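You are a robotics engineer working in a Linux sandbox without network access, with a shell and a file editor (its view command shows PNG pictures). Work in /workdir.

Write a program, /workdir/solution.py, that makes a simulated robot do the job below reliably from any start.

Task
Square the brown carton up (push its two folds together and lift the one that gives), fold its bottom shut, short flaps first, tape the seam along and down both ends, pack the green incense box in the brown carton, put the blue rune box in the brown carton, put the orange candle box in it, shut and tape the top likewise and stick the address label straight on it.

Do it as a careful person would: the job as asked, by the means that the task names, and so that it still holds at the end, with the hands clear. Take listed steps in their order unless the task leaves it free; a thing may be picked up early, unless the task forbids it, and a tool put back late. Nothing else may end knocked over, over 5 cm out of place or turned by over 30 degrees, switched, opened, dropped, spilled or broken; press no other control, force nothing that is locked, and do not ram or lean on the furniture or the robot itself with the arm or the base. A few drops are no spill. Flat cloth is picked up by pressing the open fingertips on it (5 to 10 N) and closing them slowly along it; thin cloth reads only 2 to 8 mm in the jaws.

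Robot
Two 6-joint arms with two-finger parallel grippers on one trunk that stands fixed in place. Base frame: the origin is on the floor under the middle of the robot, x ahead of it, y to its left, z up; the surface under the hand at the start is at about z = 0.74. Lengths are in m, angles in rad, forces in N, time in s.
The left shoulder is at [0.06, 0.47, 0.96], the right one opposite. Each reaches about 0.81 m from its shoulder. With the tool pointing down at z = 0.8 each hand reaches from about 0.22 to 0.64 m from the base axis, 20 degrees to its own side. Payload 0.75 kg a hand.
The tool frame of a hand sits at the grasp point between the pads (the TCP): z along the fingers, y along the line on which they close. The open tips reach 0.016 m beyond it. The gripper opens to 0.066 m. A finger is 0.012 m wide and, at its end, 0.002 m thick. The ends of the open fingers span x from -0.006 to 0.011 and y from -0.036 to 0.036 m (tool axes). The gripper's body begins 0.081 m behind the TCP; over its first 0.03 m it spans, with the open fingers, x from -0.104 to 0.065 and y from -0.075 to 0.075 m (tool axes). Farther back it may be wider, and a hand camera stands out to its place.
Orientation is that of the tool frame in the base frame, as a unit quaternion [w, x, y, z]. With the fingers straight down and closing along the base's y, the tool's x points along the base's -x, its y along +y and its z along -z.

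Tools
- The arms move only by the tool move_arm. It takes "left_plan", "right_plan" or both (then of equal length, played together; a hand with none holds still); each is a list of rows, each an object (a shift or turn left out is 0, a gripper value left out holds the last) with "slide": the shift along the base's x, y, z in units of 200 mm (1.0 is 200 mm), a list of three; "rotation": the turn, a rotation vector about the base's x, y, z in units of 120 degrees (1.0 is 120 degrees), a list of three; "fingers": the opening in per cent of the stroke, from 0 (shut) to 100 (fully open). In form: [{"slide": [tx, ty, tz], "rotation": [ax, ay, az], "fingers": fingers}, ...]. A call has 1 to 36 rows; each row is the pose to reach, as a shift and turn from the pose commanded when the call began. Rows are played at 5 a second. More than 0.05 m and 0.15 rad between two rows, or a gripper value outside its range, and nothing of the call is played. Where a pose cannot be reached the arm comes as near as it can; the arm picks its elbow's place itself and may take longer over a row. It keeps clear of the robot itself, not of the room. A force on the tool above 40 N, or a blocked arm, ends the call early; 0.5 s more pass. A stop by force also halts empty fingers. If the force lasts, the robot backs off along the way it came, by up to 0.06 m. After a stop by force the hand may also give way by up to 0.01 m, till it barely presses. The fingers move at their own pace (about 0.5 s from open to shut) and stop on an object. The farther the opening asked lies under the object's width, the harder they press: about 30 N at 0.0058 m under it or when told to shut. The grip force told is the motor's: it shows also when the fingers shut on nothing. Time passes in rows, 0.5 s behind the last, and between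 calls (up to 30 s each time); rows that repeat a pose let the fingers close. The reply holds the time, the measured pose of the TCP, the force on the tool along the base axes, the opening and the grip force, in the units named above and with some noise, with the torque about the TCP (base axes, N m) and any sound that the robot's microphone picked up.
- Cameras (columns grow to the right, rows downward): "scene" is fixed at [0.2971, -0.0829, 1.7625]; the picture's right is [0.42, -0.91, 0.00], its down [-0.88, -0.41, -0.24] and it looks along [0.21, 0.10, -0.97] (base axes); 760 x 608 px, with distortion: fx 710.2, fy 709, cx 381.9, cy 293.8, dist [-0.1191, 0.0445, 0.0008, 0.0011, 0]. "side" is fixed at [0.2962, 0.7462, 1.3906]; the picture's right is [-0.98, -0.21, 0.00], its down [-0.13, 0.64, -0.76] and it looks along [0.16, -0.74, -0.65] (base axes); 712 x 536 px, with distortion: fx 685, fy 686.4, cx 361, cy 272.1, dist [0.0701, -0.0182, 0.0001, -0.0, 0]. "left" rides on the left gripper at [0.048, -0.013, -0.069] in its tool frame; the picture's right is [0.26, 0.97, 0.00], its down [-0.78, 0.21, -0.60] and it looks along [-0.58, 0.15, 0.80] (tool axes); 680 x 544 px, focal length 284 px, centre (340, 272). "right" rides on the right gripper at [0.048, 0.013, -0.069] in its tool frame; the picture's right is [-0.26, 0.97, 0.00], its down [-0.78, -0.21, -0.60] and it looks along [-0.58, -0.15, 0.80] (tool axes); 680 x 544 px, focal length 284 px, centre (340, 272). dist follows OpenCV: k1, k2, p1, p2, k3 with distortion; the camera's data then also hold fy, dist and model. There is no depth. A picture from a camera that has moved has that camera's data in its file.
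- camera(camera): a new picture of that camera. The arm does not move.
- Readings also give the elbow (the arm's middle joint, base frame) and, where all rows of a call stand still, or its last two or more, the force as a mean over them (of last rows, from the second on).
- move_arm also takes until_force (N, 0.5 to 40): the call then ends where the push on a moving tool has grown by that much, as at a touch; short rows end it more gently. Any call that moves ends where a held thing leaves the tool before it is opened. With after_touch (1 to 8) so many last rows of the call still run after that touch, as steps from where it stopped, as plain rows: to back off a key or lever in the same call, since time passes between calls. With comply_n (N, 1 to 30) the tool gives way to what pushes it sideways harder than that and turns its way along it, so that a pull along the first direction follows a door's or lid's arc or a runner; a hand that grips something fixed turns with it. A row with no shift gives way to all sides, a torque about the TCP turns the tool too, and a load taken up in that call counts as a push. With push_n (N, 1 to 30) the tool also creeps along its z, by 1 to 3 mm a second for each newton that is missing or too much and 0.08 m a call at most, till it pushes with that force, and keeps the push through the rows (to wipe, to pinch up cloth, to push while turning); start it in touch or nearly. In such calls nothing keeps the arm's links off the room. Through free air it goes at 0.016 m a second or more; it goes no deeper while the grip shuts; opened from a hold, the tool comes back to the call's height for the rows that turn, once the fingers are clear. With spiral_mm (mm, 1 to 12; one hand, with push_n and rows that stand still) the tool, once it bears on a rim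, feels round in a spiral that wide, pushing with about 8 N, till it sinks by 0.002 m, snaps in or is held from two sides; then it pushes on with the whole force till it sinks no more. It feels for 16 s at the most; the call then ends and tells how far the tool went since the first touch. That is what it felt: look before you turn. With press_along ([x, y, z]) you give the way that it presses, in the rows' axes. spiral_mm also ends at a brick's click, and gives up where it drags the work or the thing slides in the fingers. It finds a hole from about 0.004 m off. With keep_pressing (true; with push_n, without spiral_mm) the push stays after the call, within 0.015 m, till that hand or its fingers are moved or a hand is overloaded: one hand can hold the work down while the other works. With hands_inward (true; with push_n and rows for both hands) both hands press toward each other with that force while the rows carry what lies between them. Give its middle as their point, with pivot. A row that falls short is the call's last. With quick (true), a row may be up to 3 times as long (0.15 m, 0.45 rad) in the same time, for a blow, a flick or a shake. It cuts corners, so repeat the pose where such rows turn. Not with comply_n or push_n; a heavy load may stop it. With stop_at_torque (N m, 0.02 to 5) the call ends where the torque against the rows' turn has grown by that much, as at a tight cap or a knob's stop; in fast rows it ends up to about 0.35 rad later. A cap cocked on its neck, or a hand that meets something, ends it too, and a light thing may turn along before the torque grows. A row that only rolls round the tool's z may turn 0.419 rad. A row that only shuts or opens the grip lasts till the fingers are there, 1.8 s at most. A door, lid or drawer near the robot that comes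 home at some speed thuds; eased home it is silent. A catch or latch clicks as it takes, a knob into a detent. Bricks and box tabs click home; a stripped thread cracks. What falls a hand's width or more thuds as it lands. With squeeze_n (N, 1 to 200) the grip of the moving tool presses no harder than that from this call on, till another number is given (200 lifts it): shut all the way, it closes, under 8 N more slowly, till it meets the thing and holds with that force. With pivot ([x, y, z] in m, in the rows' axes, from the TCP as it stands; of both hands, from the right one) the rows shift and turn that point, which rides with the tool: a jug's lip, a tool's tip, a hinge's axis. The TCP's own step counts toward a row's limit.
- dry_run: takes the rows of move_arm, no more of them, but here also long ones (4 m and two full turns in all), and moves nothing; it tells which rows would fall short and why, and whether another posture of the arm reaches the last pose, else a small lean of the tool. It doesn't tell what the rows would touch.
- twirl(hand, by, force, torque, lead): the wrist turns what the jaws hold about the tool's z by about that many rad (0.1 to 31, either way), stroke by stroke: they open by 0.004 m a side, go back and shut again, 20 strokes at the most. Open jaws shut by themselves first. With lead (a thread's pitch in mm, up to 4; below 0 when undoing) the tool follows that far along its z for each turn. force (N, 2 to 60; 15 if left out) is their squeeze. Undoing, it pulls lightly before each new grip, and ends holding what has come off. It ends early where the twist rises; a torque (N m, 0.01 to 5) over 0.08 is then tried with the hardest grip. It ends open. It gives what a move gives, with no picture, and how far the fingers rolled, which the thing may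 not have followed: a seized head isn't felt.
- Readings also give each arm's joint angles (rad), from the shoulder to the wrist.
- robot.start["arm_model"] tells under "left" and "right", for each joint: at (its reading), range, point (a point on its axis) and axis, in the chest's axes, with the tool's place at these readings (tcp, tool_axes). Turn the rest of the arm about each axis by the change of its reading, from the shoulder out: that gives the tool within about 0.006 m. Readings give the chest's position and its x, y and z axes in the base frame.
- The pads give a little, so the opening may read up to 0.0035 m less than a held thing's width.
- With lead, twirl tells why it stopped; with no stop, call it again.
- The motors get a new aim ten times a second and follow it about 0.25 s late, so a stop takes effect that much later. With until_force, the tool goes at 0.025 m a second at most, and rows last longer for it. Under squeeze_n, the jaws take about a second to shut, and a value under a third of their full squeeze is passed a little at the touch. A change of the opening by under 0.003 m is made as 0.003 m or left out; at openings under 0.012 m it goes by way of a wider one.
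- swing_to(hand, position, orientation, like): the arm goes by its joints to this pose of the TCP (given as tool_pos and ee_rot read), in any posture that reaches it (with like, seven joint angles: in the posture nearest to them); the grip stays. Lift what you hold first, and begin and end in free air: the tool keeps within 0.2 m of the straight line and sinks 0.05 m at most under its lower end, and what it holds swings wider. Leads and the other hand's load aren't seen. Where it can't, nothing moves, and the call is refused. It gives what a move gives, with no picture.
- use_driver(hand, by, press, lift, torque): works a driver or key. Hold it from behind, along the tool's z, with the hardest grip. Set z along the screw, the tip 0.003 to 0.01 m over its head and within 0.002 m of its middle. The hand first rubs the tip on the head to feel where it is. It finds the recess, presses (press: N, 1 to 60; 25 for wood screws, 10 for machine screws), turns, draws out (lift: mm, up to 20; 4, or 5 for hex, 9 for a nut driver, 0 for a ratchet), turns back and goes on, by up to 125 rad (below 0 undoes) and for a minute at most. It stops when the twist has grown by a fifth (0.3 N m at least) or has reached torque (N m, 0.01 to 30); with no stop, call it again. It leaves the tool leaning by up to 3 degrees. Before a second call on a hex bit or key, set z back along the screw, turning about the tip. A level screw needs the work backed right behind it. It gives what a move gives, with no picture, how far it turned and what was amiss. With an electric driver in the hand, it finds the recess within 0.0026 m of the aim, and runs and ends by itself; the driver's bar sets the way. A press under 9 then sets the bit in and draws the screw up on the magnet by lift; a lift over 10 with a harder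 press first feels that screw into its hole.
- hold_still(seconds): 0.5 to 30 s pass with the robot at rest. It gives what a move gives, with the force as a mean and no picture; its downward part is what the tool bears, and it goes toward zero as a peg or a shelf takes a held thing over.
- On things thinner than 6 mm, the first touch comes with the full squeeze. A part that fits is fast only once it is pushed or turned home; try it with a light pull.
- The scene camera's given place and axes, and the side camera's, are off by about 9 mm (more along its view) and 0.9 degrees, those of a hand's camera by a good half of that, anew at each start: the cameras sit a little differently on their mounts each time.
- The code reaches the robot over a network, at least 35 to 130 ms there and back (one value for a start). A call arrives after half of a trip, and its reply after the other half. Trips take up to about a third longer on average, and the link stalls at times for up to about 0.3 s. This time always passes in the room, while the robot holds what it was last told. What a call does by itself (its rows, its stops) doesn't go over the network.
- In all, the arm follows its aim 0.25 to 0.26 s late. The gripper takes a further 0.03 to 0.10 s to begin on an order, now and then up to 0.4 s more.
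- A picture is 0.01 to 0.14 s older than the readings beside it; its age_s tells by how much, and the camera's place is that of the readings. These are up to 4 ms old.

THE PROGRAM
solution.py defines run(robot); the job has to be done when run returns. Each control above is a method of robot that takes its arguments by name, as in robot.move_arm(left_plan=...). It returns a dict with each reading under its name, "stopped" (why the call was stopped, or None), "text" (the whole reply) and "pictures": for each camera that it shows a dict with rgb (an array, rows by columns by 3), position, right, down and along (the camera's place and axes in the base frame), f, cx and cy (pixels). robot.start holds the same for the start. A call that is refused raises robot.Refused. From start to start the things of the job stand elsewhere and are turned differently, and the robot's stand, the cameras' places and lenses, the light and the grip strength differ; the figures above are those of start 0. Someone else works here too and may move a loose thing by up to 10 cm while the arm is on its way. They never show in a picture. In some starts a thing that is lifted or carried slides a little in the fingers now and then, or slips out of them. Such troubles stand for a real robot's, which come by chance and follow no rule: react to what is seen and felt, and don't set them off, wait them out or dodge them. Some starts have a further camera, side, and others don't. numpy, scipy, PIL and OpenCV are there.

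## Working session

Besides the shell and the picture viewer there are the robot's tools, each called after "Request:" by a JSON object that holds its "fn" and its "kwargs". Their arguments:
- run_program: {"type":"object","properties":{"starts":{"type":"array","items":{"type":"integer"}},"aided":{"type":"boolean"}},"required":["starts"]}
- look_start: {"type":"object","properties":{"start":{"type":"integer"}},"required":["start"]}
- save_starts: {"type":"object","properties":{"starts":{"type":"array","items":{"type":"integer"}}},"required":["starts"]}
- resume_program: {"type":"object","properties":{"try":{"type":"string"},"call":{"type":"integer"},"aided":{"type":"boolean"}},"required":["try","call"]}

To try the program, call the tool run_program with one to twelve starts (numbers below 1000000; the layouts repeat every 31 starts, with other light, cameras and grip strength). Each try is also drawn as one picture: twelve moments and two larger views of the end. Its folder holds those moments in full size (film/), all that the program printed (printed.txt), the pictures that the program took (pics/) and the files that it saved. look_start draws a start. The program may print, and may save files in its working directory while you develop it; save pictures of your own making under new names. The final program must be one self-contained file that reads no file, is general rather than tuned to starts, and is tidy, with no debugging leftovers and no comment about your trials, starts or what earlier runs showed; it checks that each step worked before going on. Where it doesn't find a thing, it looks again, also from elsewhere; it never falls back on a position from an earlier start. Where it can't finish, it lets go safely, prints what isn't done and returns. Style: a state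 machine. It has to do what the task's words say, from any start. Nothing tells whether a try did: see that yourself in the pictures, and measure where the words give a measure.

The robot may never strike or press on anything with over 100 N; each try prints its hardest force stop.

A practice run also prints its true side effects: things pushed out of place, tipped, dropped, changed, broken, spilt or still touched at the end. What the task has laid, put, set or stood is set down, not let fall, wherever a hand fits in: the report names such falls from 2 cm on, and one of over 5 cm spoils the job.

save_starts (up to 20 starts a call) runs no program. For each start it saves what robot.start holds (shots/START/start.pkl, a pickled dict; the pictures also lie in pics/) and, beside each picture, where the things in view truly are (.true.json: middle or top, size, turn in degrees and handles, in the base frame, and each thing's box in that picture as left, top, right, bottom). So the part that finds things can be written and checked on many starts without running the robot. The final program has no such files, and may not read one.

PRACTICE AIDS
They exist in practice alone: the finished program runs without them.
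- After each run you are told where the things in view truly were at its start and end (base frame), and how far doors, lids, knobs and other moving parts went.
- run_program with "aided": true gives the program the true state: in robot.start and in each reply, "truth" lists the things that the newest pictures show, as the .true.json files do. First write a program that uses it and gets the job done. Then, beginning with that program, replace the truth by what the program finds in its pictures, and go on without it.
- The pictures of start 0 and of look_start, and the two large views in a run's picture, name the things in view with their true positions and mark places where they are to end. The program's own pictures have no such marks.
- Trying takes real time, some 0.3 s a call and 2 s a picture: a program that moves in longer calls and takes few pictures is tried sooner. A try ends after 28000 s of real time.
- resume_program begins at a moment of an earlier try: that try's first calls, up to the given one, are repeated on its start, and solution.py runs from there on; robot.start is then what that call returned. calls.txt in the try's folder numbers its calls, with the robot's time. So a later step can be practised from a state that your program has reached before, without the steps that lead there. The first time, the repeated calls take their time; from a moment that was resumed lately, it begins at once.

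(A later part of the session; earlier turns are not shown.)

Request:
{"fn": "run_program", "kwargs": {"starts": [325,326,327,328,329,330,331,332]}}

```text
start 325: the program ran to its end; ended at 1264 s after 701 calls; force stops 0; side effects: none; picture: runs/129_start325/film.png
truly, at the start (base frame, m): brown carton middle [0.415, 0.035, 0.742], turned -90.0 degrees; green incense box middle [0.54, 0.415, 0.762], turned 178.0 degrees; brown carton inside top [0.37, 0.035, 0.818], turned -90.0 degrees; blue rune box middle [0.52, -0.302, 0.765], turned -173.0 degrees; orange candle box middle [0.556, -0.397, 0.774], turned -162.0 degrees; address label middle [0.528, 0.28, 0.824], turned 175.0 degrees; brown carton left bottom flap middle [0.33, 0.07, 0.748], turned to 0.0 degrees (shut 90.0, open 0.0); brown carton left wall middle [0.415, 0.07, 0.748], turned to 2.0 degrees (shut 90.0, open 0.0); brown carton front bottom flap middle [0.326, 0.035, 0.742], turned to 0.0 degrees (shut 90.0, open 0.0); brown carton left top flap middle [0.5, 0.07, 0.748], turned to 0.0 degrees (shut 90.0, open 0.0); label feeder middle [0.525, 0.254, 0.786], turned 175.0 degrees; brown carton front top flap middle [0.504, 0.035, 0.742], turned to 0.0 degrees (shut 90.0, open 0.0); brown carton back bottom flap middle [0.326, -0.115, 0.751], turned to 0.0 degrees (shut 90.0, open 0.0); brown carton back wall middle [0.415, -0.115, 0.751], turned to 178.0 degrees (shut 90.0, open 0.0); order board middle [0.531, 0.315, 0.744], turned 175.0 degrees; brown carton back top flap middle [0.504, -0.115, 0.751], turned to 0.0 degrees (shut 90.0, open 0.0)
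truly, at the end (base frame, m): brown carton middle [0.538, -0.043, 0.792], turned -57.0 degrees; green incense box middle [0.437, -0.113, 0.76], turned 126.0 degrees; brown carton inside top [0.474, -0.085, 0.748], turned -57.0 degrees; blue rune box middle [0.517, -0.108, 0.763], turned -57.0 degrees; orange candle box middle [0.466, -0.034, 0.772], turned -57.0 degrees; address label middle [0.497, -0.072, 0.845], turned -146.0 degrees; brown carton back wall middle [0.41, -0.127, 0.792], turned to 90.1 degrees (shut 90.0, open 0.0); brown carton back top flap middle [0.442, -0.106, 0.843], turned to 89.9 degrees (shut 90.0, open 0.0); brown carton left top flap middle [0.433, -0.023, 0.839], turned to 89.9 degrees (shut 90.0, open 0.0); brown carton right top flap middle [0.514, -0.146, 0.839], turned to 89.9 degrees (shut 90.0, open 0.0); brown carton left wall middle [0.412, 0.008, 0.792], turned to 89.9 degrees (shut 90.0, open 0.0); brown carton back bottom flap middle [0.442, -0.106, 0.742], turned to 90.0 degrees (shut 90.0, open 0.0); brown carton front top flap middle [0.506, -0.064, 0.843], turned to 90.2 degrees (shut 90.0, open 0.0); label feeder middle [0.526, 0.254, 0.786], turned 175.0 degrees; red tape gun middle [0.41, -0.443, 0.778], turned -68.0 degrees; brown carton right wall middle [0.535, -0.178, 0.792], turned to 89.9 degrees (shut 90.0, open 0.0)
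truly, parts that move: brown carton left bottom flap turns from 90 (shut) to 0 (open) degrees: 0 at the start, -21.7 to 90 on the way, 89.7 at the end; brown carton left wall turns from 90 (shut) to 0 (open) degrees: 2 at the start, 2 to 109.9 on the way, 89.9 at the end; brown carton front bottom flap turns from 90 (shut) to 0 (open) degrees: 0 at the start, -1.2 to 90.3 on the way, 90 at the end; brown carton left top flap turns from 90 (shut) to 0 (open) degrees: 0 at the start, -41.1 to 94.3 on the way, 89.9 at the end; brown carton front top flap turns from 90 (shut) to 0 (open) degrees: 0 at the start, -36.1 to 90.3 on the way, 90.2 at the end; brown carton back bottom flap turns from 90 (shut) to 0 (open) degrees: 0 at the start, -0.5 to 90.3 on the way, 90 at the end; brown carton back wall turns from 90 (shut) to 0 (open) degrees: 178 at the start, 70.1 to 178 on the way, 90.1 at the end; brown carton back top flap turns from 90 (shut) to 0 (open) degrees: 0 at the start, -41.5 to 90.3 on the way, 89.9 at the end
Trouble as I tried to pick a box up: the blue rune box is not where it was
The job is done.

start 326: the program ran to its end; ended at 1286 s after 732 calls; force stops 0; side effects: none; picture: runs/129_start326/film.png
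truly, at the start (base frame, m): brown carton middle [0.365, 0.135, 0.742], turned -90.0 degrees; green incense box middle [0.34, 0.31, 0.762], turned 7.0 degrees; brown carton inside top [0.32, 0.135, 0.818], turned -90.0 degrees; blue rune box middle [0.558, -0.458, 0.765], turned 77.0 degrees; orange candle box middle [0.456, -0.46, 0.774], turned 88.0 degrees; address label middle [0.332, 0.445, 0.824], turned 4.0 degrees; brown carton back wall middle [0.365, -0.015, 0.751], turned to 178.0 degrees (shut 90.0, open 0.0); brown carton back bottom flap middle [0.276, -0.015, 0.751], turned to 0.0 degrees (shut 90.0, open 0.0); brown carton right bottom flap middle [0.28, -0.05, 0.744], turned to -0.0 degrees (shut 90.0, open 0.0); brown carton back top flap middle [0.454, -0.015, 0.751], turned to 0.0 degrees (shut 90.0, open 0.0); label feeder middle [0.33, 0.471, 0.786], turned 3.0 degrees; order board middle [0.334, 0.41, 0.744], turned 4.0 degrees; brown carton left top flap middle [0.45, 0.17, 0.748], turned to 0.0 degrees (shut 90.0, open 0.0); brown carton left wall middle [0.365, 0.17, 0.748], turned to 2.0 degrees (shut 90.0, open 0.0); brown carton front top flap middle [0.454, 0.135, 0.742], turned to 0.0 degrees (shut 90.0, open 0.0); brown carton front bottom flap middle [0.276, 0.135, 0.742], turned to 0.0 degrees (shut 90.0, open 0.0)
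truly, at the end (base frame, m): brown carton middle [0.53, -0.042, 0.792], turned -56.0 degrees; green incense box middle [0.434, -0.121, 0.76], turned -57.0 degrees; brown carton inside top [0.467, -0.085, 0.748], turned -56.0 degrees; blue rune box middle [0.509, -0.108, 0.763], turned 124.0 degrees; orange candle box middle [0.457, -0.035, 0.772], turned 124.0 degrees; address label middle [0.448, -0.095, 0.845], turned -145.0 degrees; brown carton back top flap middle [0.435, -0.107, 0.843], turned to 90.1 degrees (shut 90.0, open 0.0); brown carton back wall middle [0.403, -0.129, 0.792], turned to 90.2 degrees (shut 90.0, open 0.0); red tape gun middle [0.447, -0.311, 0.778], turned -177.0 degrees; order board middle [0.334, 0.41, 0.744], turned 4.0 degrees; brown carton left top flap middle [0.425, -0.025, 0.839], turned to 89.9 degrees (shut 90.0, open 0.0); label feeder middle [0.33, 0.471, 0.786], turned 4.0 degrees; brown carton right top flap middle [0.508, -0.146, 0.839], turned to 89.9 degrees (shut 90.0, open 0.0); brown carton left wall middle [0.404, 0.007, 0.792], turned to 89.8 degrees (shut 90.0, open 0.0); brown carton back bottom flap middle [0.435, -0.107, 0.742], turned to 90.0 degrees (shut 90.0, open 0.0); brown carton front top flap middle [0.499, -0.064, 0.843], turned to 90.2 degrees (shut 90.0, open 0.0)
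truly, parts that move: brown carton back wall turns from 90 (shut) to 0 (open) degrees: 178 at the start, 71.1 to 178 on the way, 90.2 at the end; brown carton back bottom flap turns from 90 (shut) to 0 (open) degrees: 0 at the start, -0.5 to 90.3 on the way, 90 at the end; brown carton right bottom flap turns from 90 (shut) to 0 (open) degrees: -0 at the start, -21.9 to 99.8 on the way, 89.7 at the end; brown carton back top flap turns from 90 (shut) to 0 (open) degrees: 0 at the start, -40.2 to 90.3 on the way, 90.1 at the end; brown carton left top flap turns from 90 (shut) to 0 (open) degrees: 0 at the start, -41.9 to 96.7 on the way, 89.9 at the end; brown carton left wall turns from 90 (shut) to 0 (open) degrees: 2 at the start, 2 to 108.9 on the way, 89.8 at the end; brown carton front top flap turns from 90 (shut) to 0 (open) degrees: 0 at the start, -38.8 to 90.3 on the way, 90.2 at the end; brown carton front bottom flap turns from 90 (shut) to 0 (open) degrees: 0 at the start, -0.1 to 90.3 on the way, 90 at the end
Trouble as I tried to pick a box up: stopped in row 8 (right hand): the held thing left the tool; the commanded pose is now the measured one
The job is done.

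start 327: the program ran to its end; ended at 1349 s after 761 calls; force stops 0; side effects: none; picture: runs/129_start327/film.png
truly, at the start (base frame, m): brown carton middle [0.432, -0.016, 0.742], turned -112.0 degrees; green incense box middle [0.358, 0.227, 0.762], turned -2.0 degrees; brown carton inside top [0.39, 0.001, 0.818], turned -112.0 degrees; blue rune box middle [0.353, -0.384, 0.765], turned -87.0 degrees; orange candle box middle [0.45, -0.356, 0.774], turned -76.0 degrees; address label middle [0.371, 0.361, 0.824], turned -5.0 degrees; brown carton left bottom flap middle [0.366, 0.049, 0.748], turned to 0.0 degrees (shut 90.0, open 0.0); brown carton front bottom flap middle [0.349, 0.018, 0.742], turned to 0.0 degrees (shut 90.0, open 0.0); brown carton left wall middle [0.445, 0.017, 0.748], turned to 2.0 degrees (shut 90.0, open 0.0); brown carton back wall middle [0.375, -0.155, 0.751], turned to 178.0 degrees (shut 90.0, open 0.0); brown carton back top flap middle [0.458, -0.188, 0.751], turned to 0.0 degrees (shut 90.0, open 0.0); brown carton back bottom flap middle [0.293, -0.121, 0.751], turned to 0.0 degrees (shut 90.0, open 0.0); brown carton left top flap middle [0.524, -0.015, 0.748], turned to 0.0 degrees (shut 90.0, open 0.0); order board middle [0.368, 0.326, 0.744], turned -5.0 degrees; brown carton front top flap middle [0.514, -0.049, 0.742], turned to 0.0 degrees (shut 90.0, open 0.0); label feeder middle [0.374, 0.387, 0.786], turned -5.0 degrees
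truly, at the end (base frame, m): brown carton middle [0.538, -0.042, 0.792], turned -56.0 degrees; green incense box middle [0.444, -0.121, 0.76], turned -54.0 degrees; brown carton inside top [0.474, -0.085, 0.748], turned -56.0 degrees; blue rune box middle [0.517, -0.107, 0.763], turned -57.0 degrees; orange candle box middle [0.467, -0.035, 0.772], turned -58.0 degrees; address label middle [0.453, -0.093, 0.845], turned -143.0 degrees; brown carton back top flap middle [0.442, -0.107, 0.843], turned to 90.1 degrees (shut 90.0, open 0.0); brown carton back wall middle [0.411, -0.128, 0.792], turned to 90.1 degrees (shut 90.0, open 0.0); label feeder middle [0.374, 0.387, 0.786], turned -5.0 degrees; order board middle [0.368, 0.326, 0.744], turned -5.0 degrees; brown carton left top flap middle [0.433, -0.024, 0.839], turned to 89.8 degrees (shut 90.0, open 0.0); brown carton right top flap middle [0.516, -0.146, 0.839], turned to 89.8 degrees (shut 90.0, open 0.0); brown carton left wall middle [0.412, 0.007, 0.792], turned to 89.9 degrees (shut 90.0, open 0.0); brown carton back bottom flap middle [0.442, -0.107, 0.742], turned to 90.0 degrees (shut 90.0, open 0.0); brown carton front top flap middle [0.506, -0.064, 0.843], turned to 90.2 degrees (shut 90.0, open 0.0); brown carton right wall middle [0.537, -0.178, 0.792], turned to 89.9 degrees (shut 90.0, open 0.0)
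truly, parts that move: brown carton left bottom flap turns from 90 (shut) to 0 (open) degrees: 0 at the start, -22.8 to 91.5 on the way, 89.7 at the end; brown carton front bottom flap turns from 90 (shut) to 0 (open) degrees: 0 at the start, 0 to 90.3 on the way, 90 at the end; brown carton left wall turns from 90 (shut) to 0 (open) degrees: 2 at the start, 2 to 109.2 on the way, 89.9 at the end; brown carton back wall turns from 90 (shut) to 0 (open) degrees: 178 at the start, 70.8 to 178 on the way, 90.1 at the end; brown carton back top flap turns from 90 (shut) to 0 (open) degrees: 0 at the start, -40.3 to 90.3 on the way, 90.1 at the end; brown carton back bottom flap turns from 90 (shut) to 0 (open) degrees: 0 at the start, -1.4 to 90.3 on the way, 90 at the end; brown carton left top flap turns from 90 (shut) to 0 (open) degrees: 0 at the start, -42.4 to 98 on the way, 89.8 at the end; brown carton front top flap turns from 90 (shut) to 0 (open) degrees: 0 at the start, -38.9 to 90.3 on the way, 90.2 at the end
Trouble as I tried to square the carton: the carton has stayed flat
Trouble as I tried to press the long flaps in: the carton is not as expected
The job is done.

start 328: the program ran to its end; ended at 1339 s after 716 calls; force stops 0; side effects: none; picture: runs/129_start328/film.png
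truly, at the start (base frame, m): brown carton middle [0.411, 0.024, 0.742], turned -72.0 degrees; green incense box middle [0.354, 0.32, 0.762], turned -92.0 degrees; brown carton inside top [0.368, 0.01, 0.818], turned -72.0 degrees; blue rune box middle [0.39, -0.326, 0.765], turned -87.0 degrees; orange candle box middle [0.487, -0.297, 0.774], turned -76.0 degrees; address label middle [0.489, 0.308, 0.824], turned -95.0 degrees; brown carton back bottom flap middle [0.373, -0.146, 0.751], turned to 0.0 degrees (shut 90.0, open 0.0); brown carton back wall middle [0.457, -0.118, 0.751], turned to 178.0 degrees (shut 90.0, open 0.0); brown carton left bottom flap middle [0.319, 0.031, 0.748], turned to 0.0 degrees (shut 90.0, open 0.0); brown carton left wall middle [0.4, 0.058, 0.748], turned to 2.0 degrees (shut 90.0, open 0.0); brown carton front bottom flap middle [0.326, -0.003, 0.742], turned to 0.0 degrees (shut 90.0, open 0.0); brown carton left top flap middle [0.48, 0.084, 0.748], turned to 0.0 degrees (shut 90.0, open 0.0); label feeder middle [0.515, 0.306, 0.786], turned -95.0 degrees; order board middle [0.454, 0.311, 0.744], turned -95.0 degrees; brown carton front top flap middle [0.495, 0.052, 0.742], turned to 0.0 degrees (shut 90.0, open 0.0); brown carton back top flap middle [0.542, -0.091, 0.751], turned to 0.0 degrees (shut 90.0, open 0.0)
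truly, at the end (base frame, m): brown carton middle [0.534, -0.051, 0.792], turned -57.0 degrees; green incense box middle [0.435, -0.127, 0.76], turned -59.0 degrees; brown carton inside top [0.47, -0.093, 0.748], turned -57.0 degrees; blue rune box middle [0.511, -0.118, 0.763], turned -57.0 degrees; orange candle box middle [0.461, -0.04, 0.772], turned 32.0 degrees; address label middle [0.487, -0.076, 0.845], turned -147.0 degrees; brown carton back wall middle [0.405, -0.135, 0.792], turned to 90.2 degrees (shut 90.0, open 0.0); brown carton back top flap middle [0.437, -0.114, 0.843], turned to 89.9 degrees (shut 90.0, open 0.0); brown carton left top flap middle [0.43, -0.031, 0.839], turned to 89.9 degrees (shut 90.0, open 0.0); brown carton right top flap middle [0.51, -0.155, 0.839], turned to 89.9 degrees (shut 90.0, open 0.0); brown carton left wall middle [0.409, 0.001, 0.792], turned to 89.8 degrees (shut 90.0, open 0.0); brown carton back bottom flap middle [0.437, -0.114, 0.742], turned to 90.0 degrees (shut 90.0, open 0.0); order board middle [0.454, 0.311, 0.744], turned -95.0 degrees; brown carton front top flap middle [0.502, -0.072, 0.843], turned to 90.2 degrees (shut 90.0, open 0.0); brown carton left bottom flap middle [0.43, -0.031, 0.745], turned to 89.7 degrees (shut 90.0, open 0.0); brown carton right wall middle [0.53, -0.187, 0.792], turned to 89.8 degrees (shut 90.0, open 0.0)
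truly, parts that move: brown carton back bottom flap turns from 90 (shut) to 0 (open) degrees: 0 at the start, -0.2 to 90.3 on the way, 90 at the end; brown carton back wall turns from 90 (shut) to 0 (open) degrees: 178 at the start, 70.2 to 178 on the way, 90.2 at the end; brown carton left bottom flap turns from 90 (shut) to 0 (open) degrees: 0 at the start, -21.2 to 94.3 on the way, 89.7 at the end; brown carton left wall turns from 90 (shut) to 0 (open) degrees: 2 at the start, 2 to 109.8 on the way, 89.8 at the end; brown carton front bottom flap turns from 90 (shut) to 0 (open) degrees: 0 at the start, 0 to 90.3 on the way, 90 at the end; brown carton left top flap turns from 90 (shut) to 0 (open) degrees: 0 at the start, -41.4 to 97 on the way, 89.9 at the end; brown carton front top flap turns from 90 (shut) to 0 (open) degrees: 0 at the start, -37.4 to 90.3 on the way, 90.2 at the end; brown carton back top flap turns from 90 (shut) to 0 (open) degrees: 0 at the start, -38.6 to 90.3 on the way, 89.9 at the end
The job is done.

start 329: the program ran to its end; ended at 1402 s after 789 calls; force stops 0; side effects: none; picture: runs/129_start329/film.png
truly, at the start (base frame, m): brown carton middle [0.504, 0.05, 0.742], turned -91.0 degrees; green incense box middle [0.657, 0.283, 0.762], turned 75.0 degrees; brown carton inside top [0.459, 0.05, 0.818], turned -91.0 degrees; blue rune box middle [0.435, -0.33, 0.765], turned -93.0 degrees; orange candle box middle [0.534, -0.312, 0.774], turned -82.0 degrees; address label middle [0.529, 0.326, 0.824], turned 72.0 degrees; brown carton left bottom flap middle [0.419, 0.086, 0.748], turned to 0.0 degrees (shut 90.0, open 0.0); label feeder middle [0.504, 0.334, 0.786], turned 72.0 degrees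; brown carton front bottom flap middle [0.415, 0.05, 0.742], turned to 0.0 degrees (shut 90.0, open 0.0); brown carton left wall middle [0.504, 0.085, 0.748], turned to 2.0 degrees (shut 90.0, open 0.0); order board middle [0.562, 0.315, 0.744], turned 72.0 degrees; brown carton left top flap middle [0.589, 0.084, 0.748], turned to 0.0 degrees (shut 90.0, open 0.0); brown carton back bottom flap middle [0.413, -0.099, 0.751], turned to 0.0 degrees (shut 90.0, open 0.0); brown carton front top flap middle [0.592, 0.049, 0.742], turned to 0.0 degrees (shut 90.0, open 0.0); brown carton back wall middle [0.502, -0.1, 0.751], turned to 178.0 degrees (shut 90.0, open 0.0)
truly, at the end (base frame, m): brown carton middle [0.45, 0.034, 0.792], turned -15.0 degrees; green incense box middle [0.422, -0.082, 0.76], turned -16.0 degrees; brown carton inside top [0.43, -0.04, 0.748], turned -15.0 degrees; blue rune box middle [0.479, -0.031, 0.763], turned -15.0 degrees; orange candle box middle [0.392, -0.007, 0.772], turned 74.0 degrees; address label middle [0.432, -0.02, 0.845], turned -106.0 degrees; brown carton left top flap middle [0.359, -0.021, 0.839], turned to 89.8 degrees (shut 90.0, open 0.0); brown carton back top flap middle [0.42, -0.077, 0.843], turned to 89.8 degrees (shut 90.0, open 0.0); brown carton back wall middle [0.41, -0.114, 0.792], turned to 90.2 degrees (shut 90.0, open 0.0); brown carton left wall middle [0.322, -0.011, 0.792], turned to 89.8 degrees (shut 90.0, open 0.0); brown carton left bottom flap middle [0.359, -0.021, 0.745], turned to 89.7 degrees (shut 90.0, open 0.0); brown carton front top flap middle [0.44, -0.003, 0.843], turned to 90.1 degrees (shut 90.0, open 0.0); brown carton back bottom flap middle [0.42, -0.077, 0.742], turned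 to 90.0 degrees (shut 90.0, open 0.0); brown carton right top flap middle [0.501, -0.059, 0.839], turned to 89.8 degrees (shut 90.0, open 0.0); label feeder middle [0.504, 0.334, 0.786], turned 72.0 degrees; brown carton front bottom flap middle [0.44, -0.003, 0.742], turned to 90.0 degrees (shut 90.0, open 0.0)
truly, parts that move: brown carton left bottom flap turns from 90 (shut) to 0 (open) degrees: 0 at the start, -22.1 to 92.9 on the way, 89.7 at the end; brown carton front bottom flap turns from 90 (shut) to 0 (open) degrees: 0 at the start, -1.5 to 90.3 on the way, 90 at the end; brown carton left wall turns from 90 (shut) to 0 (open) degrees: 2 at the start, 2 to 110.1 on the way, 89.8 at the end; brown carton left top flap turns from 90 (shut) to 0 (open) degrees: 0 at the start, -41.5 to 95.3 on the way, 89.8 at the end; brown carton back bottom flap turns from 90 (shut) to 0 (open) degrees: 0 at the start, -1.5 to 90.3 on the way, 90 at the end; brown carton front top flap turns from 90 (shut) to 0 (open) degrees: 0 at the start, -36.6 to 90.2 on the way, 90.1 at the end; brown carton back wall turns from 90 (shut) to 0 (open) degrees: 178 at the start, 69.9 to 178 on the way, 90.2 at the end; brown carton back top flap turns from 90 (shut) to 0 (open) degrees: 0 at the start, -38.9 to 90.3 on the way, 89.8 at the end
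The job is done.

start 330: the program ran to its end; ended at 1252 s after 710 calls; force stops 0; side effects: none; picture: runs/129_start330/film.png
truly, at the start (base frame, m): brown carton middle [0.415, 0.035, 0.742], turned -90.0 degrees; green incense box middle [0.351, 0.301, 0.762], turned -81.0 degrees; brown carton inside top [0.37, 0.035, 0.818], turned -90.0 degrees; blue rune box middle [0.526, -0.352, 0.765], turned -166.0 degrees; orange candle box middle [0.572, -0.442, 0.774], turned -155.0 degrees; address label middle [0.485, 0.315, 0.824], turned -84.0 degrees; brown carton back bottom flap middle [0.326, -0.115, 0.751], turned to 0.0 degrees (shut 90.0, open 0.0); brown carton back wall middle [0.415, -0.115, 0.751], turned to 178.0 degrees (shut 90.0, open 0.0); brown carton back top flap middle [0.504, -0.115, 0.751], turned to 0.0 degrees (shut 90.0, open 0.0); brown carton front bottom flap middle [0.326, 0.035, 0.742], turned to 0.0 degrees (shut 90.0, open 0.0); brown carton left bottom flap middle [0.33, 0.07, 0.748], turned to 0.0 degrees (shut 90.0, open 0.0); brown carton left wall middle [0.415, 0.07, 0.748], turned to 2.0 degrees (shut 90.0, open 0.0); brown carton front top flap middle [0.504, 0.035, 0.742], turned to 0.0 degrees (shut 90.0, open 0.0); brown carton left top flap middle [0.5, 0.07, 0.748], turned to 0.0 degrees (shut 90.0, open 0.0); order board middle [0.45, 0.311, 0.744], turned -84.0 degrees; label feeder middle [0.511, 0.317, 0.786], turned -84.0 degrees
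truly, at the end (base frame, m): brown carton middle [0.54, -0.045, 0.792], turned -57.0 degrees; green incense box middle [0.442, -0.119, 0.76], turned -59.0 degrees; brown carton inside top [0.476, -0.087, 0.748], turned -57.0 degrees; blue rune box middle [0.516, -0.109, 0.763], turned -57.0 degrees; orange candle box middle [0.468, -0.036, 0.772], turned -58.0 degrees; address label middle [0.496, -0.073, 0.845], turned -146.0 degrees; brown carton back top flap middle [0.443, -0.108, 0.843], turned to 89.9 degrees (shut 90.0, open 0.0); brown carton back wall middle [0.411, -0.129, 0.792], turned to 90.1 degrees (shut 90.0, open 0.0); brown carton left top flap middle [0.435, -0.025, 0.839], turned to 89.9 degrees (shut 90.0, open 0.0); brown carton right top flap middle [0.516, -0.149, 0.839], turned to 89.9 degrees (shut 90.0, open 0.0); brown carton left wall middle [0.414, 0.007, 0.792], turned to 89.9 degrees (shut 90.0, open 0.0); order board middle [0.45, 0.311, 0.744], turned -84.0 degrees; brown carton back bottom flap middle [0.443, -0.108, 0.742], turned to 90.0 degrees (shut 90.0, open 0.0); brown carton front top flap middle [0.508, -0.066, 0.843], turned to 90.2 degrees (shut 90.0, open 0.0); label feeder middle [0.511, 0.317, 0.786], turned -84.0 degrees; brown carton right wall middle [0.536, -0.181, 0.792], turned to 89.9 degrees (shut 90.0, open 0.0)
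truly, parts that move: brown carton back bottom flap turns from 90 (shut) to 0 (open) degrees: 0 at the start, -0.6 to 90.3 on the way, 90 at the end; brown carton back wall turns from 90 (shut) to 0 (open) degrees: 178 at the start, 70.1 to 178 on the way, 90.1 at the end; brown carton back top flap turns from 90 (shut) to 0 (open) degrees: 0 at the start, -40.1 to 90.3 on the way, 89.9 at the end; brown carton front bottom flap turns from 90 (shut) to 0 (open) degrees: 0 at the start, -0.3 to 90.3 on the way, 90 at the end; brown carton left bottom flap turns from 90 (shut) to 0 (open) degrees: 0 at the start, -21.9 to 92.8 on the way, 89.7 at the end; brown carton left wall turns from 90 (shut) to 0 (open) degrees: 2 at the start, 2 to 109.9 on the way, 89.9 at the end; brown carton front top flap turns from 90 (shut) to 0 (open) degrees: 0 at the start, -37.6 to 90.3 on the way, 90.2 at the end; brown carton left top flap turns from 90 (shut) to 0 (open) degrees: 0 at the start, -41.9 to 95.2 on the way, 89.9 at the end
The job is done.

start 331: the program ran to its end; ended at 1335 s after 723 calls; force stops 0; side effects: none; picture: runs/129_start331/film.png
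truly, at the start (base frame, m): green incense box middle [0.598, 0.285, 0.762], turned 91.0 degrees; brown carton inside top [0.416, 0.009, 0.818], turned -104.0 degrees; blue rune box middle [0.38, -0.369, 0.765], turned -92.0 degrees; orange candle box middle [0.479, -0.35, 0.774], turned -81.0 degrees; address label middle [0.463, 0.29, 0.824], turned 88.0 degrees; brown carton back bottom flap middle [0.337, -0.125, 0.751], turned to 0.0 degrees (shut 90.0, open 0.0); brown carton right bottom flap middle [0.332, -0.16, 0.744], turned to -0.0 degrees (shut 90.0, open 0.0); brown carton back wall middle [0.423, -0.147, 0.751], turned to 178.0 degrees (shut 90.0, open 0.0); brown carton right wall middle [0.414, -0.181, 0.744], turned to 2.0 degrees (shut 90.0, open 0.0); brown carton left bottom flap middle [0.385, 0.053, 0.748], turned to 0.0 degrees (shut 90.0, open 0.0); brown carton front bottom flap middle [0.373, 0.02, 0.742], turned to 0.0 degrees (shut 90.0, open 0.0); brown carton back top flap middle [0.509, -0.168, 0.751], turned to 0.0 degrees (shut 90.0, open 0.0); brown carton right top flap middle [0.497, -0.201, 0.744], turned to -0.0 degrees (shut 90.0, open 0.0); brown carton left wall middle [0.468, 0.033, 0.748], turned to 2.0 degrees (shut 90.0, open 0.0); label feeder middle [0.437, 0.291, 0.786], turned 88.0 degrees; brown carton front top flap middle [0.545, -0.023, 0.742], turned to 0.0 degrees (shut 90.0, open 0.0)
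truly, at the end (base frame, m): brown carton middle [0.524, 0.036, 0.792], turned -59.0 degrees; green incense box middle [0.426, -0.038, 0.76], turned 118.0 degrees; brown carton inside top [0.458, -0.004, 0.748], turned -59.0 degrees; blue rune box middle [0.497, -0.03, 0.763], turned -60.0 degrees; orange candle box middle [0.454, 0.047, 0.772], turned -61.0 degrees; address label middle [0.439, -0.01, 0.845], turned -154.0 degrees; brown carton left wall middle [0.401, 0.092, 0.792], turned to 89.9 degrees (shut 90.0, open 0.0); brown carton left top flap middle [0.42, 0.06, 0.839], turned to 89.8 degrees (shut 90.0, open 0.0); label feeder middle [0.437, 0.291, 0.786], turned 87.0 degrees; brown carton back wall middle [0.392, -0.043, 0.792], turned to 90.1 degrees (shut 90.0, open 0.0); brown carton back top flap middle [0.425, -0.023, 0.843], turned to 90.0 degrees (shut 90.0, open 0.0); brown carton right top flap middle [0.495, -0.067, 0.839], turned to 89.8 degrees (shut 90.0, open 0.0); brown carton left bottom flap middle [0.42, 0.06, 0.745], turned to 89.7 degrees (shut 90.0, open 0.0); brown carton back bottom flap middle [0.425, -0.023, 0.742], turned to 90.0 degrees (shut 90.0, open 0.0); brown carton front top flap middle [0.491, 0.016, 0.843], turned to 90.2 degrees (shut 90.0, open 0.0); brown carton right wall middle [0.515, -0.1, 0.792], turned to 89.9 degrees (shut 90.0, open 0.0)
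truly, parts that move: brown carton back bottom flap turns from 90 (shut) to 0 (open) degrees: 0 at the start, -1.5 to 90.3 on the way, 90 at the end; brown carton right bottom flap turns from 90 (shut) to 0 (open) degrees: -0 at the start, -21.7 to 100 on the way, 89.7 at the end; brown carton back wall turns from 90 (shut) to 0 (open) degrees: 178 at the start, 70.2 to 178 on the way, 90.1 at the end; brown carton right wall turns from 90 (shut) to 0 (open) degrees: 2 at the start, 2 to 109.8 on the way, 89.9 at the end; brown carton left bottom flap turns from 90 (shut) to 0 (open) degrees: 0 at the start, -21.2 to 91.5 on the way, 89.7 at the end; brown carton front bottom flap turns from 90 (shut) to 0 (open) degrees: 0 at the start, -1.5 to 90.3 on the way, 90 at the end; brown carton back top flap turns from 90 (shut) to 0 (open) degrees: 0 at the start, -40.9 to 90.3 on the way, 90 at the end; brown carton right top flap turns from 90 (shut) to 0 (open) degrees: -0 at the start, -41 to 97.6 on the way, 89.8 at the end
The job is done.

start 332: the program ran to its end; ended at 1312 s after 723 calls; force stops 1, the hardest at 40 N; side effects: none; picture: runs/129_start332/film.png
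truly, at the start (base frame, m): brown carton middle [0.379, 0.041, 0.742], turned -76.0 degrees; green incense box middle [0.368, 0.354, 0.762], turned -110.0 degrees; brown carton inside top [0.336, 0.03, 0.818], turned -76.0 degrees; blue rune box middle [0.503, -0.303, 0.765], turned 172.0 degrees; orange candle box middle [0.512, -0.404, 0.774], turned -177.0 degrees; address label middle [0.492, 0.302, 0.824], turned -113.0 degrees; brown carton back bottom flap middle [0.329, -0.126, 0.751], turned to 0.0 degrees (shut 90.0, open 0.0); brown carton left wall middle [0.37, 0.075, 0.748], turned to 2.0 degrees (shut 90.0, open 0.0); brown carton left bottom flap middle [0.288, 0.055, 0.748], turned to 0.0 degrees (shut 90.0, open 0.0); brown carton front bottom flap middle [0.293, 0.02, 0.742], turned to 0.0 degrees (shut 90.0, open 0.0); brown carton back wall middle [0.415, -0.104, 0.751], turned to 178.0 degrees (shut 90.0, open 0.0); brown carton left top flap middle [0.453, 0.096, 0.748], turned to 0.0 degrees (shut 90.0, open 0.0); brown carton front top flap middle [0.465, 0.063, 0.742], turned to 0.0 degrees (shut 90.0, open 0.0); label feeder middle [0.516, 0.292, 0.786], turned -113.0 degrees; brown carton back top flap middle [0.501, -0.083, 0.751], turned to 0.0 degrees (shut 90.0, open 0.0); order board middle [0.46, 0.315, 0.744], turned -113.0 degrees
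truly, at the end (base frame, m): brown carton middle [0.533, -0.037, 0.792], turned -54.0 degrees; green incense box middle [0.44, -0.118, 0.76], turned 125.0 degrees; brown carton inside top [0.47, -0.082, 0.748], turned -54.0 degrees; blue rune box middle [0.515, -0.103, 0.763], turned -56.0 degrees; orange candle box middle [0.462, -0.031, 0.772], turned -56.0 degrees; address label middle [0.49, -0.067, 0.845], turned -144.0 degrees; brown carton back top flap middle [0.439, -0.104, 0.843], turned to 89.9 degrees (shut 90.0, open 0.0); brown carton back wall middle [0.408, -0.127, 0.792], turned to 90.1 degrees (shut 90.0, open 0.0); brown carton left top flap middle [0.428, -0.022, 0.839], turned to 89.9 degrees (shut 90.0, open 0.0); red tape gun middle [0.364, -0.409, 0.778], turned -84.0 degrees; brown carton left wall middle [0.405, 0.009, 0.792], turned to 89.9 degrees (shut 90.0, open 0.0); brown carton right top flap middle [0.513, -0.142, 0.839], turned to 89.9 degrees (shut 90.0, open 0.0); brown carton back bottom flap middle [0.439, -0.104, 0.742], turned to 90.0 degrees (shut 90.0, open 0.0); brown carton front top flap middle [0.502, -0.059, 0.843], turned to 90.2 degrees (shut 90.0, open 0.0); order board middle [0.46, 0.315, 0.744], turned -113.0 degrees; label feeder middle [0.516, 0.291, 0.786], turned -113.0 degrees
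truly, parts that move: brown carton back bottom flap turns from 90 (shut) to 0 (open) degrees: 0 at the start, -1.5 to 90.3 on the way, 90 at the end; brown carton left wall turns from 90 (shut) to 0 (open) degrees: 2 at the start, 2 to 109.2 on the way, 89.9 at the end; brown carton left bottom flap turns from 90 (shut) to 0 (open) degrees: 0 at the start, -21.6 to 90 on the way, 89.7 at the end; brown carton front bottom flap turns from 90 (shut) to 0 (open) degrees: 0 at the start, -1.5 to 90.3 on the way, 90 at the end; brown carton back wall turns from 90 (shut) to 0 (open) degrees: 178 at the start, 70.8 to 178 on the way, 90.1 at the end; brown carton left top flap turns from 90 (shut) to 0 (open) degrees: 0 at the start, -42.5 to 96.4 on the way, 89.9 at the end; brown carton front top flap turns from 90 (shut) to 0 (open) degrees: 0 at the start, -38.9 to 90.3 on the way, 90.2 at the end; brown carton back top flap turns from 90 (shut) to 0 (open) degrees: 0 at the start, -40.3 to 90.3 on the way, 89.9 at the end
Trouble as I tried to fold the long flaps: stopped in row 24 (left hand): the force on the tool passed its limit at 40 N (the readings are from after the stop); the commanded pose is now the measured one
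The job is done.
```

View /workdir/runs/129_start331/film.png

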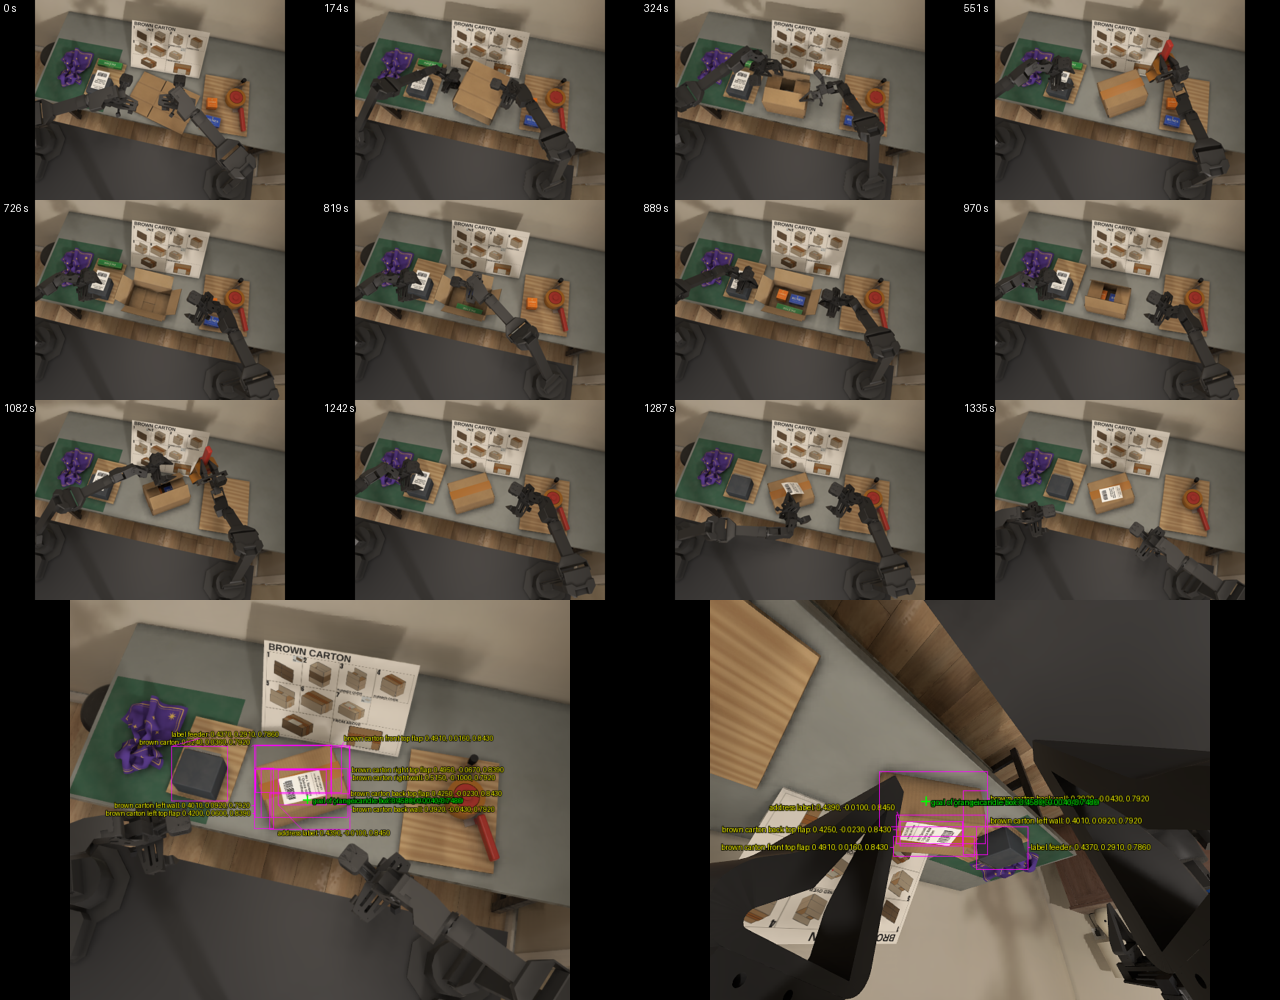

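```bash
cd /workdir && cat p/i_pack.py && ls runs/129_start331 runs/129_start331/film
```

```text
# ------------------------------------------------------------------ packing and labelling

FLOOR = -HEIGHT + 0.0045        # of the carton's inside, from its top
BERTHS = {"green incense box": (0, 0.048), "blue rune box": (-0.042, -0.02), "orange candle box": (0.048, -0.02)}
PINCH = 0.013 - LABEL_LENGTH / 2                        # where along the label it is taken
HANGING = (0.005, 0.005, 0.005, 0.03, 0.1, 0.12)        # spreads of its pose in the fingers


def box_grip(box, tilt, lean, roll, along):
    """The tool in a box's frame, across its width and high enough for the open fingers to have come in tilted."""
    lowest = 0.005 + (box.half[1] + 0.01) * math.sin(rad(abs(tilt))) + 0.0065 * math.sin(rad(lean))
    return touch(Pose(), vec(along, 0, max(box.half[2] - 0.017, lowest - box.half[2])), aim(0, lean, roll)).pose


def label_grip(frame, grip, x, z, out=0.0):
    """The fingertips, one over the other, with the label's end at a place in a frame, or so far out from there.

    By the grip's pitch they bend that end up; with a swivel they come from one side and take it by the corner.
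    """
    pitch, swivel, roll = grip
    corner = vec(np.interp(abs(swivel), (25, 90), (0, -0.005)), np.interp(swivel, (-45, 45), (0.025, -0.025)), 0)
    return touch(frame, vec(x, 0, z) + corner - Rz(rad(swivel)) @ X * out, Ry(rad(pitch)) @ aim(swivel, 90, roll))


def peeling(frame, bank, *grip):
    """The steps that take the label from its place. Where the reach is short, the hand is raised by a bank angle."""
    places = (PINCH, 0.02, 0.036), (PINCH, 0, 0.026), (PINCH, 0), (-0.046, 0.03), (-0.05, 0.06), (-0.06, 0.1)
    steps = [label_grip(frame, grip, *place) for place in (*places, (-0.08, 0.15))]
    tilt = rv(frame.R @ X * -math.copysign(rad(bank), grip[1]))
    return [touch(Pose(), step.pose @ TIP, tilt @ step.pose.R) for step in steps]


def sticking(frame, *grip):
    """The steps that lay the hanging label on a frame, far end first, and let go of it."""
    arc = [(LABEL_LENGTH / 2 - math.sqrt(0.01 - z * z), z) for z in (0.05, 0.03, 0.014)]
    places = [(-0.02, 0.11), (-0.02, 0.068)] + arc + [(PINCH, 0.017, 0.033), (PINCH, 0.06, 0.07)]
    return [label_grip(frame, grip, *place) for place in places]


def dabbing(frame, x, heading, lean):
    return [touch(frame, vec(x, 0, z), aim(heading, lean), REAR_CORNER, -Z * force)
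            for z, force in ((0.03, 0), (0, 0), (0, 6), (0, 6), (0, 0), (0.012, 0))]


class PackWork(TapeWork):
    """Putting the boxes into the carton and the label onto it."""

    def __init__(self, robot):
        super().__init__(robot)
        self.label_hold = None          # the grip with which the label was taken
        self.label_laid = False         # on the carton, but not yet inspected

    def stowing(self, arm, box, grasp):
        """The best way to set a box, held so, down at its berth in the carton; None if there is none."""
        (x, y), top = BERTHS[box.name], self.carton.top

        def make(tilt, pitch, turn, shift, sideways):
            R = Rx(rad(tilt)) @ Ry(rad(pitch)) @ Rz(rad(turn))
            down = Step(top @ Pose((x + shift, y + sideways, FLOOR + np.abs(R[2]) @ box.half + 0.002), R) @ grasp.inv())
            above = down.moved(Z * 0.075 - top.R @ Y * y * 0.3)
            return [above.moved(Z * 0.06), above, down.moved(Z * 0.02), down]

        solids, opening = self.obstacles(box), 2 * box.half[1] + 0.008
        options = around((0, 8, 16, 24, -8, -16), (0, 7, -7), (0, 180), (0, 0.01, -0.01), (0, -0.006 * np.sign(y)))
        return best_way(arm, make, options, lambda q: clearance(arm.cover(q, opening), solids),
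                        strays(0, (0.002, 0.008, 0, 2, 4)), least=-0.002, enough=0.007)

    def picking(self, arm, box, opening):
        """The best way to take a box so that it can then be put into the carton. A tilted hand tips it as it closes."""
        shares = (0, -0.35, -0.72, 0.72) if box.half[0] > 0.05 else (0, -0.35)
        grips = around((10, 20, 0, 30, 40), (0, 180), box.half[0] * np.array(shares))
        stowings = {grip: self.stowing(arm, box, box_grip(box, 0, *grip).inv()) for grip in grips}

        def make(turn, tilt, *grip):
            tool = box_grip(box, tilt, *grip)
            step = touch(box.pose @ Pose(R=Rz(rad(turn))), tool @ TIP, Rx(rad(tilt)) @ tool.R)
            return [step.backed(0.04), step, step.moved(Z * 0.03).backed(0.02), step.moved(Z * 0.05).backed(0.06)]

        def cost(_, tilt, *grip):
            return 0.2 - stowings[grip].merit + 0.001 * grip[0] + abs(grip[2]) + 0.006 * abs(tilt)

        turns = (0, 180) if box.half[0] > box.half[1] else (0, 90, 180, 270)
        tilts = (0, 9, -9, 16, -16) + ((22, -22) if box.half[2] > 0.02 else ())
        options = [(*way, *grip) for way in around(turns, tilts) for grip in grips if stowings[grip]]
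        return self.plan(arm, make, options, cost, enough=0.008, opening=opening, moving=[box], touching=self.trays)

    def draw_near(self, arm, box):
        """Stroke a box towards the shoulder with a fingertip, if there is a way. It follows by a part of the stroke."""
        outwards = deg(math.atan2(*(box.centre - arm.shoulder)[1::-1]))

        def shift(turn, distance):
            return Rz(rad(outwards + turn)) @ -X * distance

        def make(turn, distance, lean):
            way, lid = shift(turn, distance), Pose(box.centre + Z * box.half[2])
            stroke = (0, 0.035, 0), (0, 0, 0), (0, 0, 1), (1, 0, 1), (1, 0, 0), (1, 0.035, 0)
            return [touch(lid, way * share + Z * up, aim(outwards, lean), REAR_CORNER, (unit(way) * 2 - Z * 6) * push)
                    for share, up, push in stroke]

        def free(*way):
            places = [box.pose.moved(shift(*way) * share) for share in (0.35, 0.7, 1)]
            return self.room_for(box.parts[0], places, box, *self.trays) > 0.006

        options = [(*way, lean) for way in around(range(-75, 76, 15), (0.07, 0.05, 0.035)) if free(*way)
                   for lean in (45, 55, 35, 25)]
        way = best_way(arm, make, options, self.room(arm, touching=[box]), strays((0, 0.07, 45), (0.002, 3, 0.002)))
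        if way:
            self.follow({arm: self.come_to(box, {arm: way}, 0)[arm][1:]}, 0.008)
            box.put(box.ground.moved(shift(*way.option[:2]) * 0.3))
        return way

    def pick(self, box):
        """Take a box. One that is awkward to take is only drawn nearer this time."""
        self.spot(box)
        arm, opening = self.arm_for(box), min(STROKE, 2 * box.half[1] + 0.02)
        if merit(self.picking, arm, box, opening) < 0.1 and self.draw_near(arm, box):
            return
        way = self.picking(arm, box, opening)
        steps = self.come_to(box, {arm: way}, opening)[arm]
        self.follow({arm: [steps[1].backed(0.025)]}, 0.012)
        self.settle(arm)
        self.follow({arm: steps[1:2]}, 0.007)
        self.take(arm, box, box_grip(box, *way.option[1:]).inv(), 2 * box.half[1] - 0.008)
        self.follow({arm: steps[2:]}, 0.012)

    def stow(self, arm):
        box, carton = arm.thing, self.carton
        way = self.stowing(arm, box, arm.grasp)
        if way is None:
            raise NoWay(f"there is no way into the carton for the {box.name}")
        steps = self.come_to(carton, {arm: way}, None)[arm]
        self.follow({arm: steps[1:2]}, 0.015)
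        self.settle(arm)
        self.follow({arm: steps[2:]}, 0.008)
        placed = arm.aim @ arm.grasp
        self.release(arm, 2 * box.half[1] + 0.008)
        box.put(flat_pose(*placed.p[:2], placed.yaw))
        self.count_in(box)
        self.follow({arm: steps[2::-1]}, 0.015)
        views = self.watch(**{name: (carton.flap(name), 6) for name in carton.FLAPS})
        del carton.contents[box]
        if self.track(box, views) < SURE * 0.7:
            self.retrieve(box)
        else:
            self.count_in(box)

    def count_in(self, box):
        pose = self.carton.top.inv() @ box.pose
        self.carton.contents[box] = flat_pose(*pose.p[:2], pose.yaw, FLOOR + box.half[2])

    def retrieve(self, box):
        """Find a box that has left the fingers, on whichever face. Seen nowhere, it lies where it was let go of."""
        self.rest()
        view, left_at, finds = self.picture(self.scene), (box.faces[0], box.ground), []
        for size in box.faces:
            box.lay(size)
            finds.append((self.search(box, [view], (0.5, 0), 0.7), size, box.ground))
        share, *found = max(finds, key=lambda find: find[0])
        size, ground = found if share > SURE else left_at
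        box.lay(size)
        box.put(ground)
        if (np.abs(self.carton.top.inv() @ box.centre)[:2] < (HALF_LENGTH, HALF_WIDTH)).all():
            self.count_in(box)
        elif share > SURE:
            self.seat(box)
            self.things.append(box)

    def put_down(self, arm):
        """Return a box or the label to where it was taken from."""
        steps = [Step(arm.origin.moved(Z * 0.05)), Step(arm.origin)]
        self.travel(arm, self.plan(arm, lambda: steps, [()], least=-1).postures[0])
        self.follow({arm: steps}, 0.008)
        self.release(arm, min(STROKE, arm.width + 0.02))
        self.withdraw(arm)

    # -------------------------------------------------------------- the label

    def label_frame(self, turn, side):
        """A place for the label on the carton: along the seam, on one of the flaps."""
        return self.carton.top @ flat_pose(0, 0.024 * side, rad(turn), BOARD)

    def laying(self, *grip):
        """The best ways to lay the label on the carton with this grip, and to press it on with the other hand."""
        left, solids, touchable = self.left, self.surroundings(self.carton), [self.table] + self.carton.solids()
        lay = best_way(left, lambda *place: sticking(self.label_frame(*place), *grip), around((180, 0), (1, -1)),
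                       lambda postures: clearance(left.cover(postures, 0.012), solids, touchable),
                       least=0, enough=0.006)
        if lay is None:
            raise NoWay("the carton is out of the label's reach")
        press = self.plan(self.right, partial(dabbing, self.label_frame(*lay.option), 0.04),
                          around(range(0, 360, 30), (45, 35, 55)), strays((180, 45), (0.0004, 0.003)),
                          touching=[self.carton], other=swept(left.cover(lay.postures[-7:], 0.012)))
        return {"lay": lay, "press": press}

    def peelings(self):
        """For each grip that can take the label from the feeder, the best way; the best of these first."""
        room, ways = self.room(self.left, 0.026, [self.feeder], [self.carton]), []
        for grip in around((30, 22), (0, 25, -25, 50, -50, 70, -70, 90, -90, 100, -100), (90, -90)):
            ways.append(best_way(self.left, lambda *option: peeling(self.feeder.pose, *option),
                                 [(bank, *grip) for bank in (0, 10, 20) if abs(grip[1]) > 60 or not bank], room,
                                 strays((0, 30, 0, 0), (0.008, 0.005, 0.0015, 0)), enough=0.006))
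        return sorted(filter(None, ways), key=lambda way: -way.merit)

    def labelling(self, peelings):
        """The first of these ways to take the label with which it can then be laid on the carton."""
        room = self.room(self.left, 0.026, [self.feeder])
        for peel in peelings:
            if room(peel.postures).min() > 0.002 and merit(self.laying, *peel.option[1:]) > 0.3:
                return {"peel": peel, **self.laying(*peel.option[1:])}
        raise NoWay("the label cannot be brought to the carton")

    def labelling_place(self):
        def place(ahead, aside, turn):
            return flat_pose(self.station().p[0] + ahead, aside, rad(turn))

        plan = partial(self.labelling, self.peelings())
        options = around((0, 0.04), (0, -0.04, -0.08), (90, 120, 60, 150, 165, 45))
        return None if merit(plan) > 0 else self.place_for(plan, options, place, strays((0, 0, 120), (2, 1, 0.002)))

    def label_on_feeder(self, views):
        return agreement(self.feeder, views, self.things, [0]) > SURE

    def peel(self):
        left, feeder = self.left, self.feeder
        if not self.label_on_feeder(self.spot(feeder)):
            raise Trouble("there is no label on the feeder")
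        way = self.labelling(self.peelings())["peel"]
        steps = self.come_to(feeder, {left: way}, 0.026)[left]
        self.follow({left: steps[1:2]}, 0.01)
        self.settle(left)
        self.follow({left: steps[2:3]}, 0.006)
        self.label_hold = grip = way.option[1:]
        hanging = Pose(X * PINCH, Ry(rad(grip[0] + 13))) @ Pose(-X * PINCH)
        self.take(left, self.label, label_grip(Pose(), grip, PINCH, 0).pose.inv() @ hanging, -1)
        self.follow({left: steps[3:]}, 0.006)

    def stick(self):
        left, right, label = self.left, self.right, self.label
        lay, press = self.laying(*self.label_hold).values()
        self.approach({left: lay}, None)
        self.confirm(self.carton)
        views, held = [self.picture(self.scene)], left.pose @ left.grasp
        label.put(held)
        seen = self.track(label, views, HANGING, (8, 5, 3, 2)) > SURE
        if not seen and self.label_on_feeder(views):
            self.release(left, 0.02)
            raise Trouble("the label has stayed on the feeder")
        frame = self.label_frame(*lay.option)
        steps = sticking(frame @ Pose(R=Rz(wrap(held.yaw - label.pose.yaw) * seen)), *self.label_hold)
        self.follow({left: steps[:-2]}, 0.005)
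        left.carry(None)
        label.put(frame)
        self.label_laid = True
        self.approach({right: press}, 0)
        self.follow({right: dabbing(frame, 0.04, *press.option)[1:4]}, 0.008)
        self.grip([left], 0.012)
        self.follow({left: steps[-2:]}, 0.006)
        self.rest(left)
        dabs = [step for x in (0.01, -0.02, -0.048) for step in dabbing(frame, x, *press.option)[1:]]
        self.follow({right: dabbing(frame, 0.04, *press.option)[4:] + dabs}, 0.008)
        self.withdraw(right)

    def label_is_on(self):
        """Look whether the label lies on the carton's top, and straight."""
        label, views = self.label, self.look_round()
        self.locate(views)
        return (self.track(label, views, ROUGHLY, (20, 12, 6, 3, 2)) > SURE
                and abs(wrap(label.pose.yaw - self.carton.ground.yaw, math.pi)) < rad(8))
runs/129_start331:
calls.txt
film
film.png
pics
printed.txt
solution.py

runs/129_start331/film:
00_0s.png
01_174s.png
02_324s.png
03_551s.png
04_726s.png
05_819s.png
06_889s.png
07_970s.png
08_1082s.png
09_1242s.png
10_1287s.png
11_1335s.png
```

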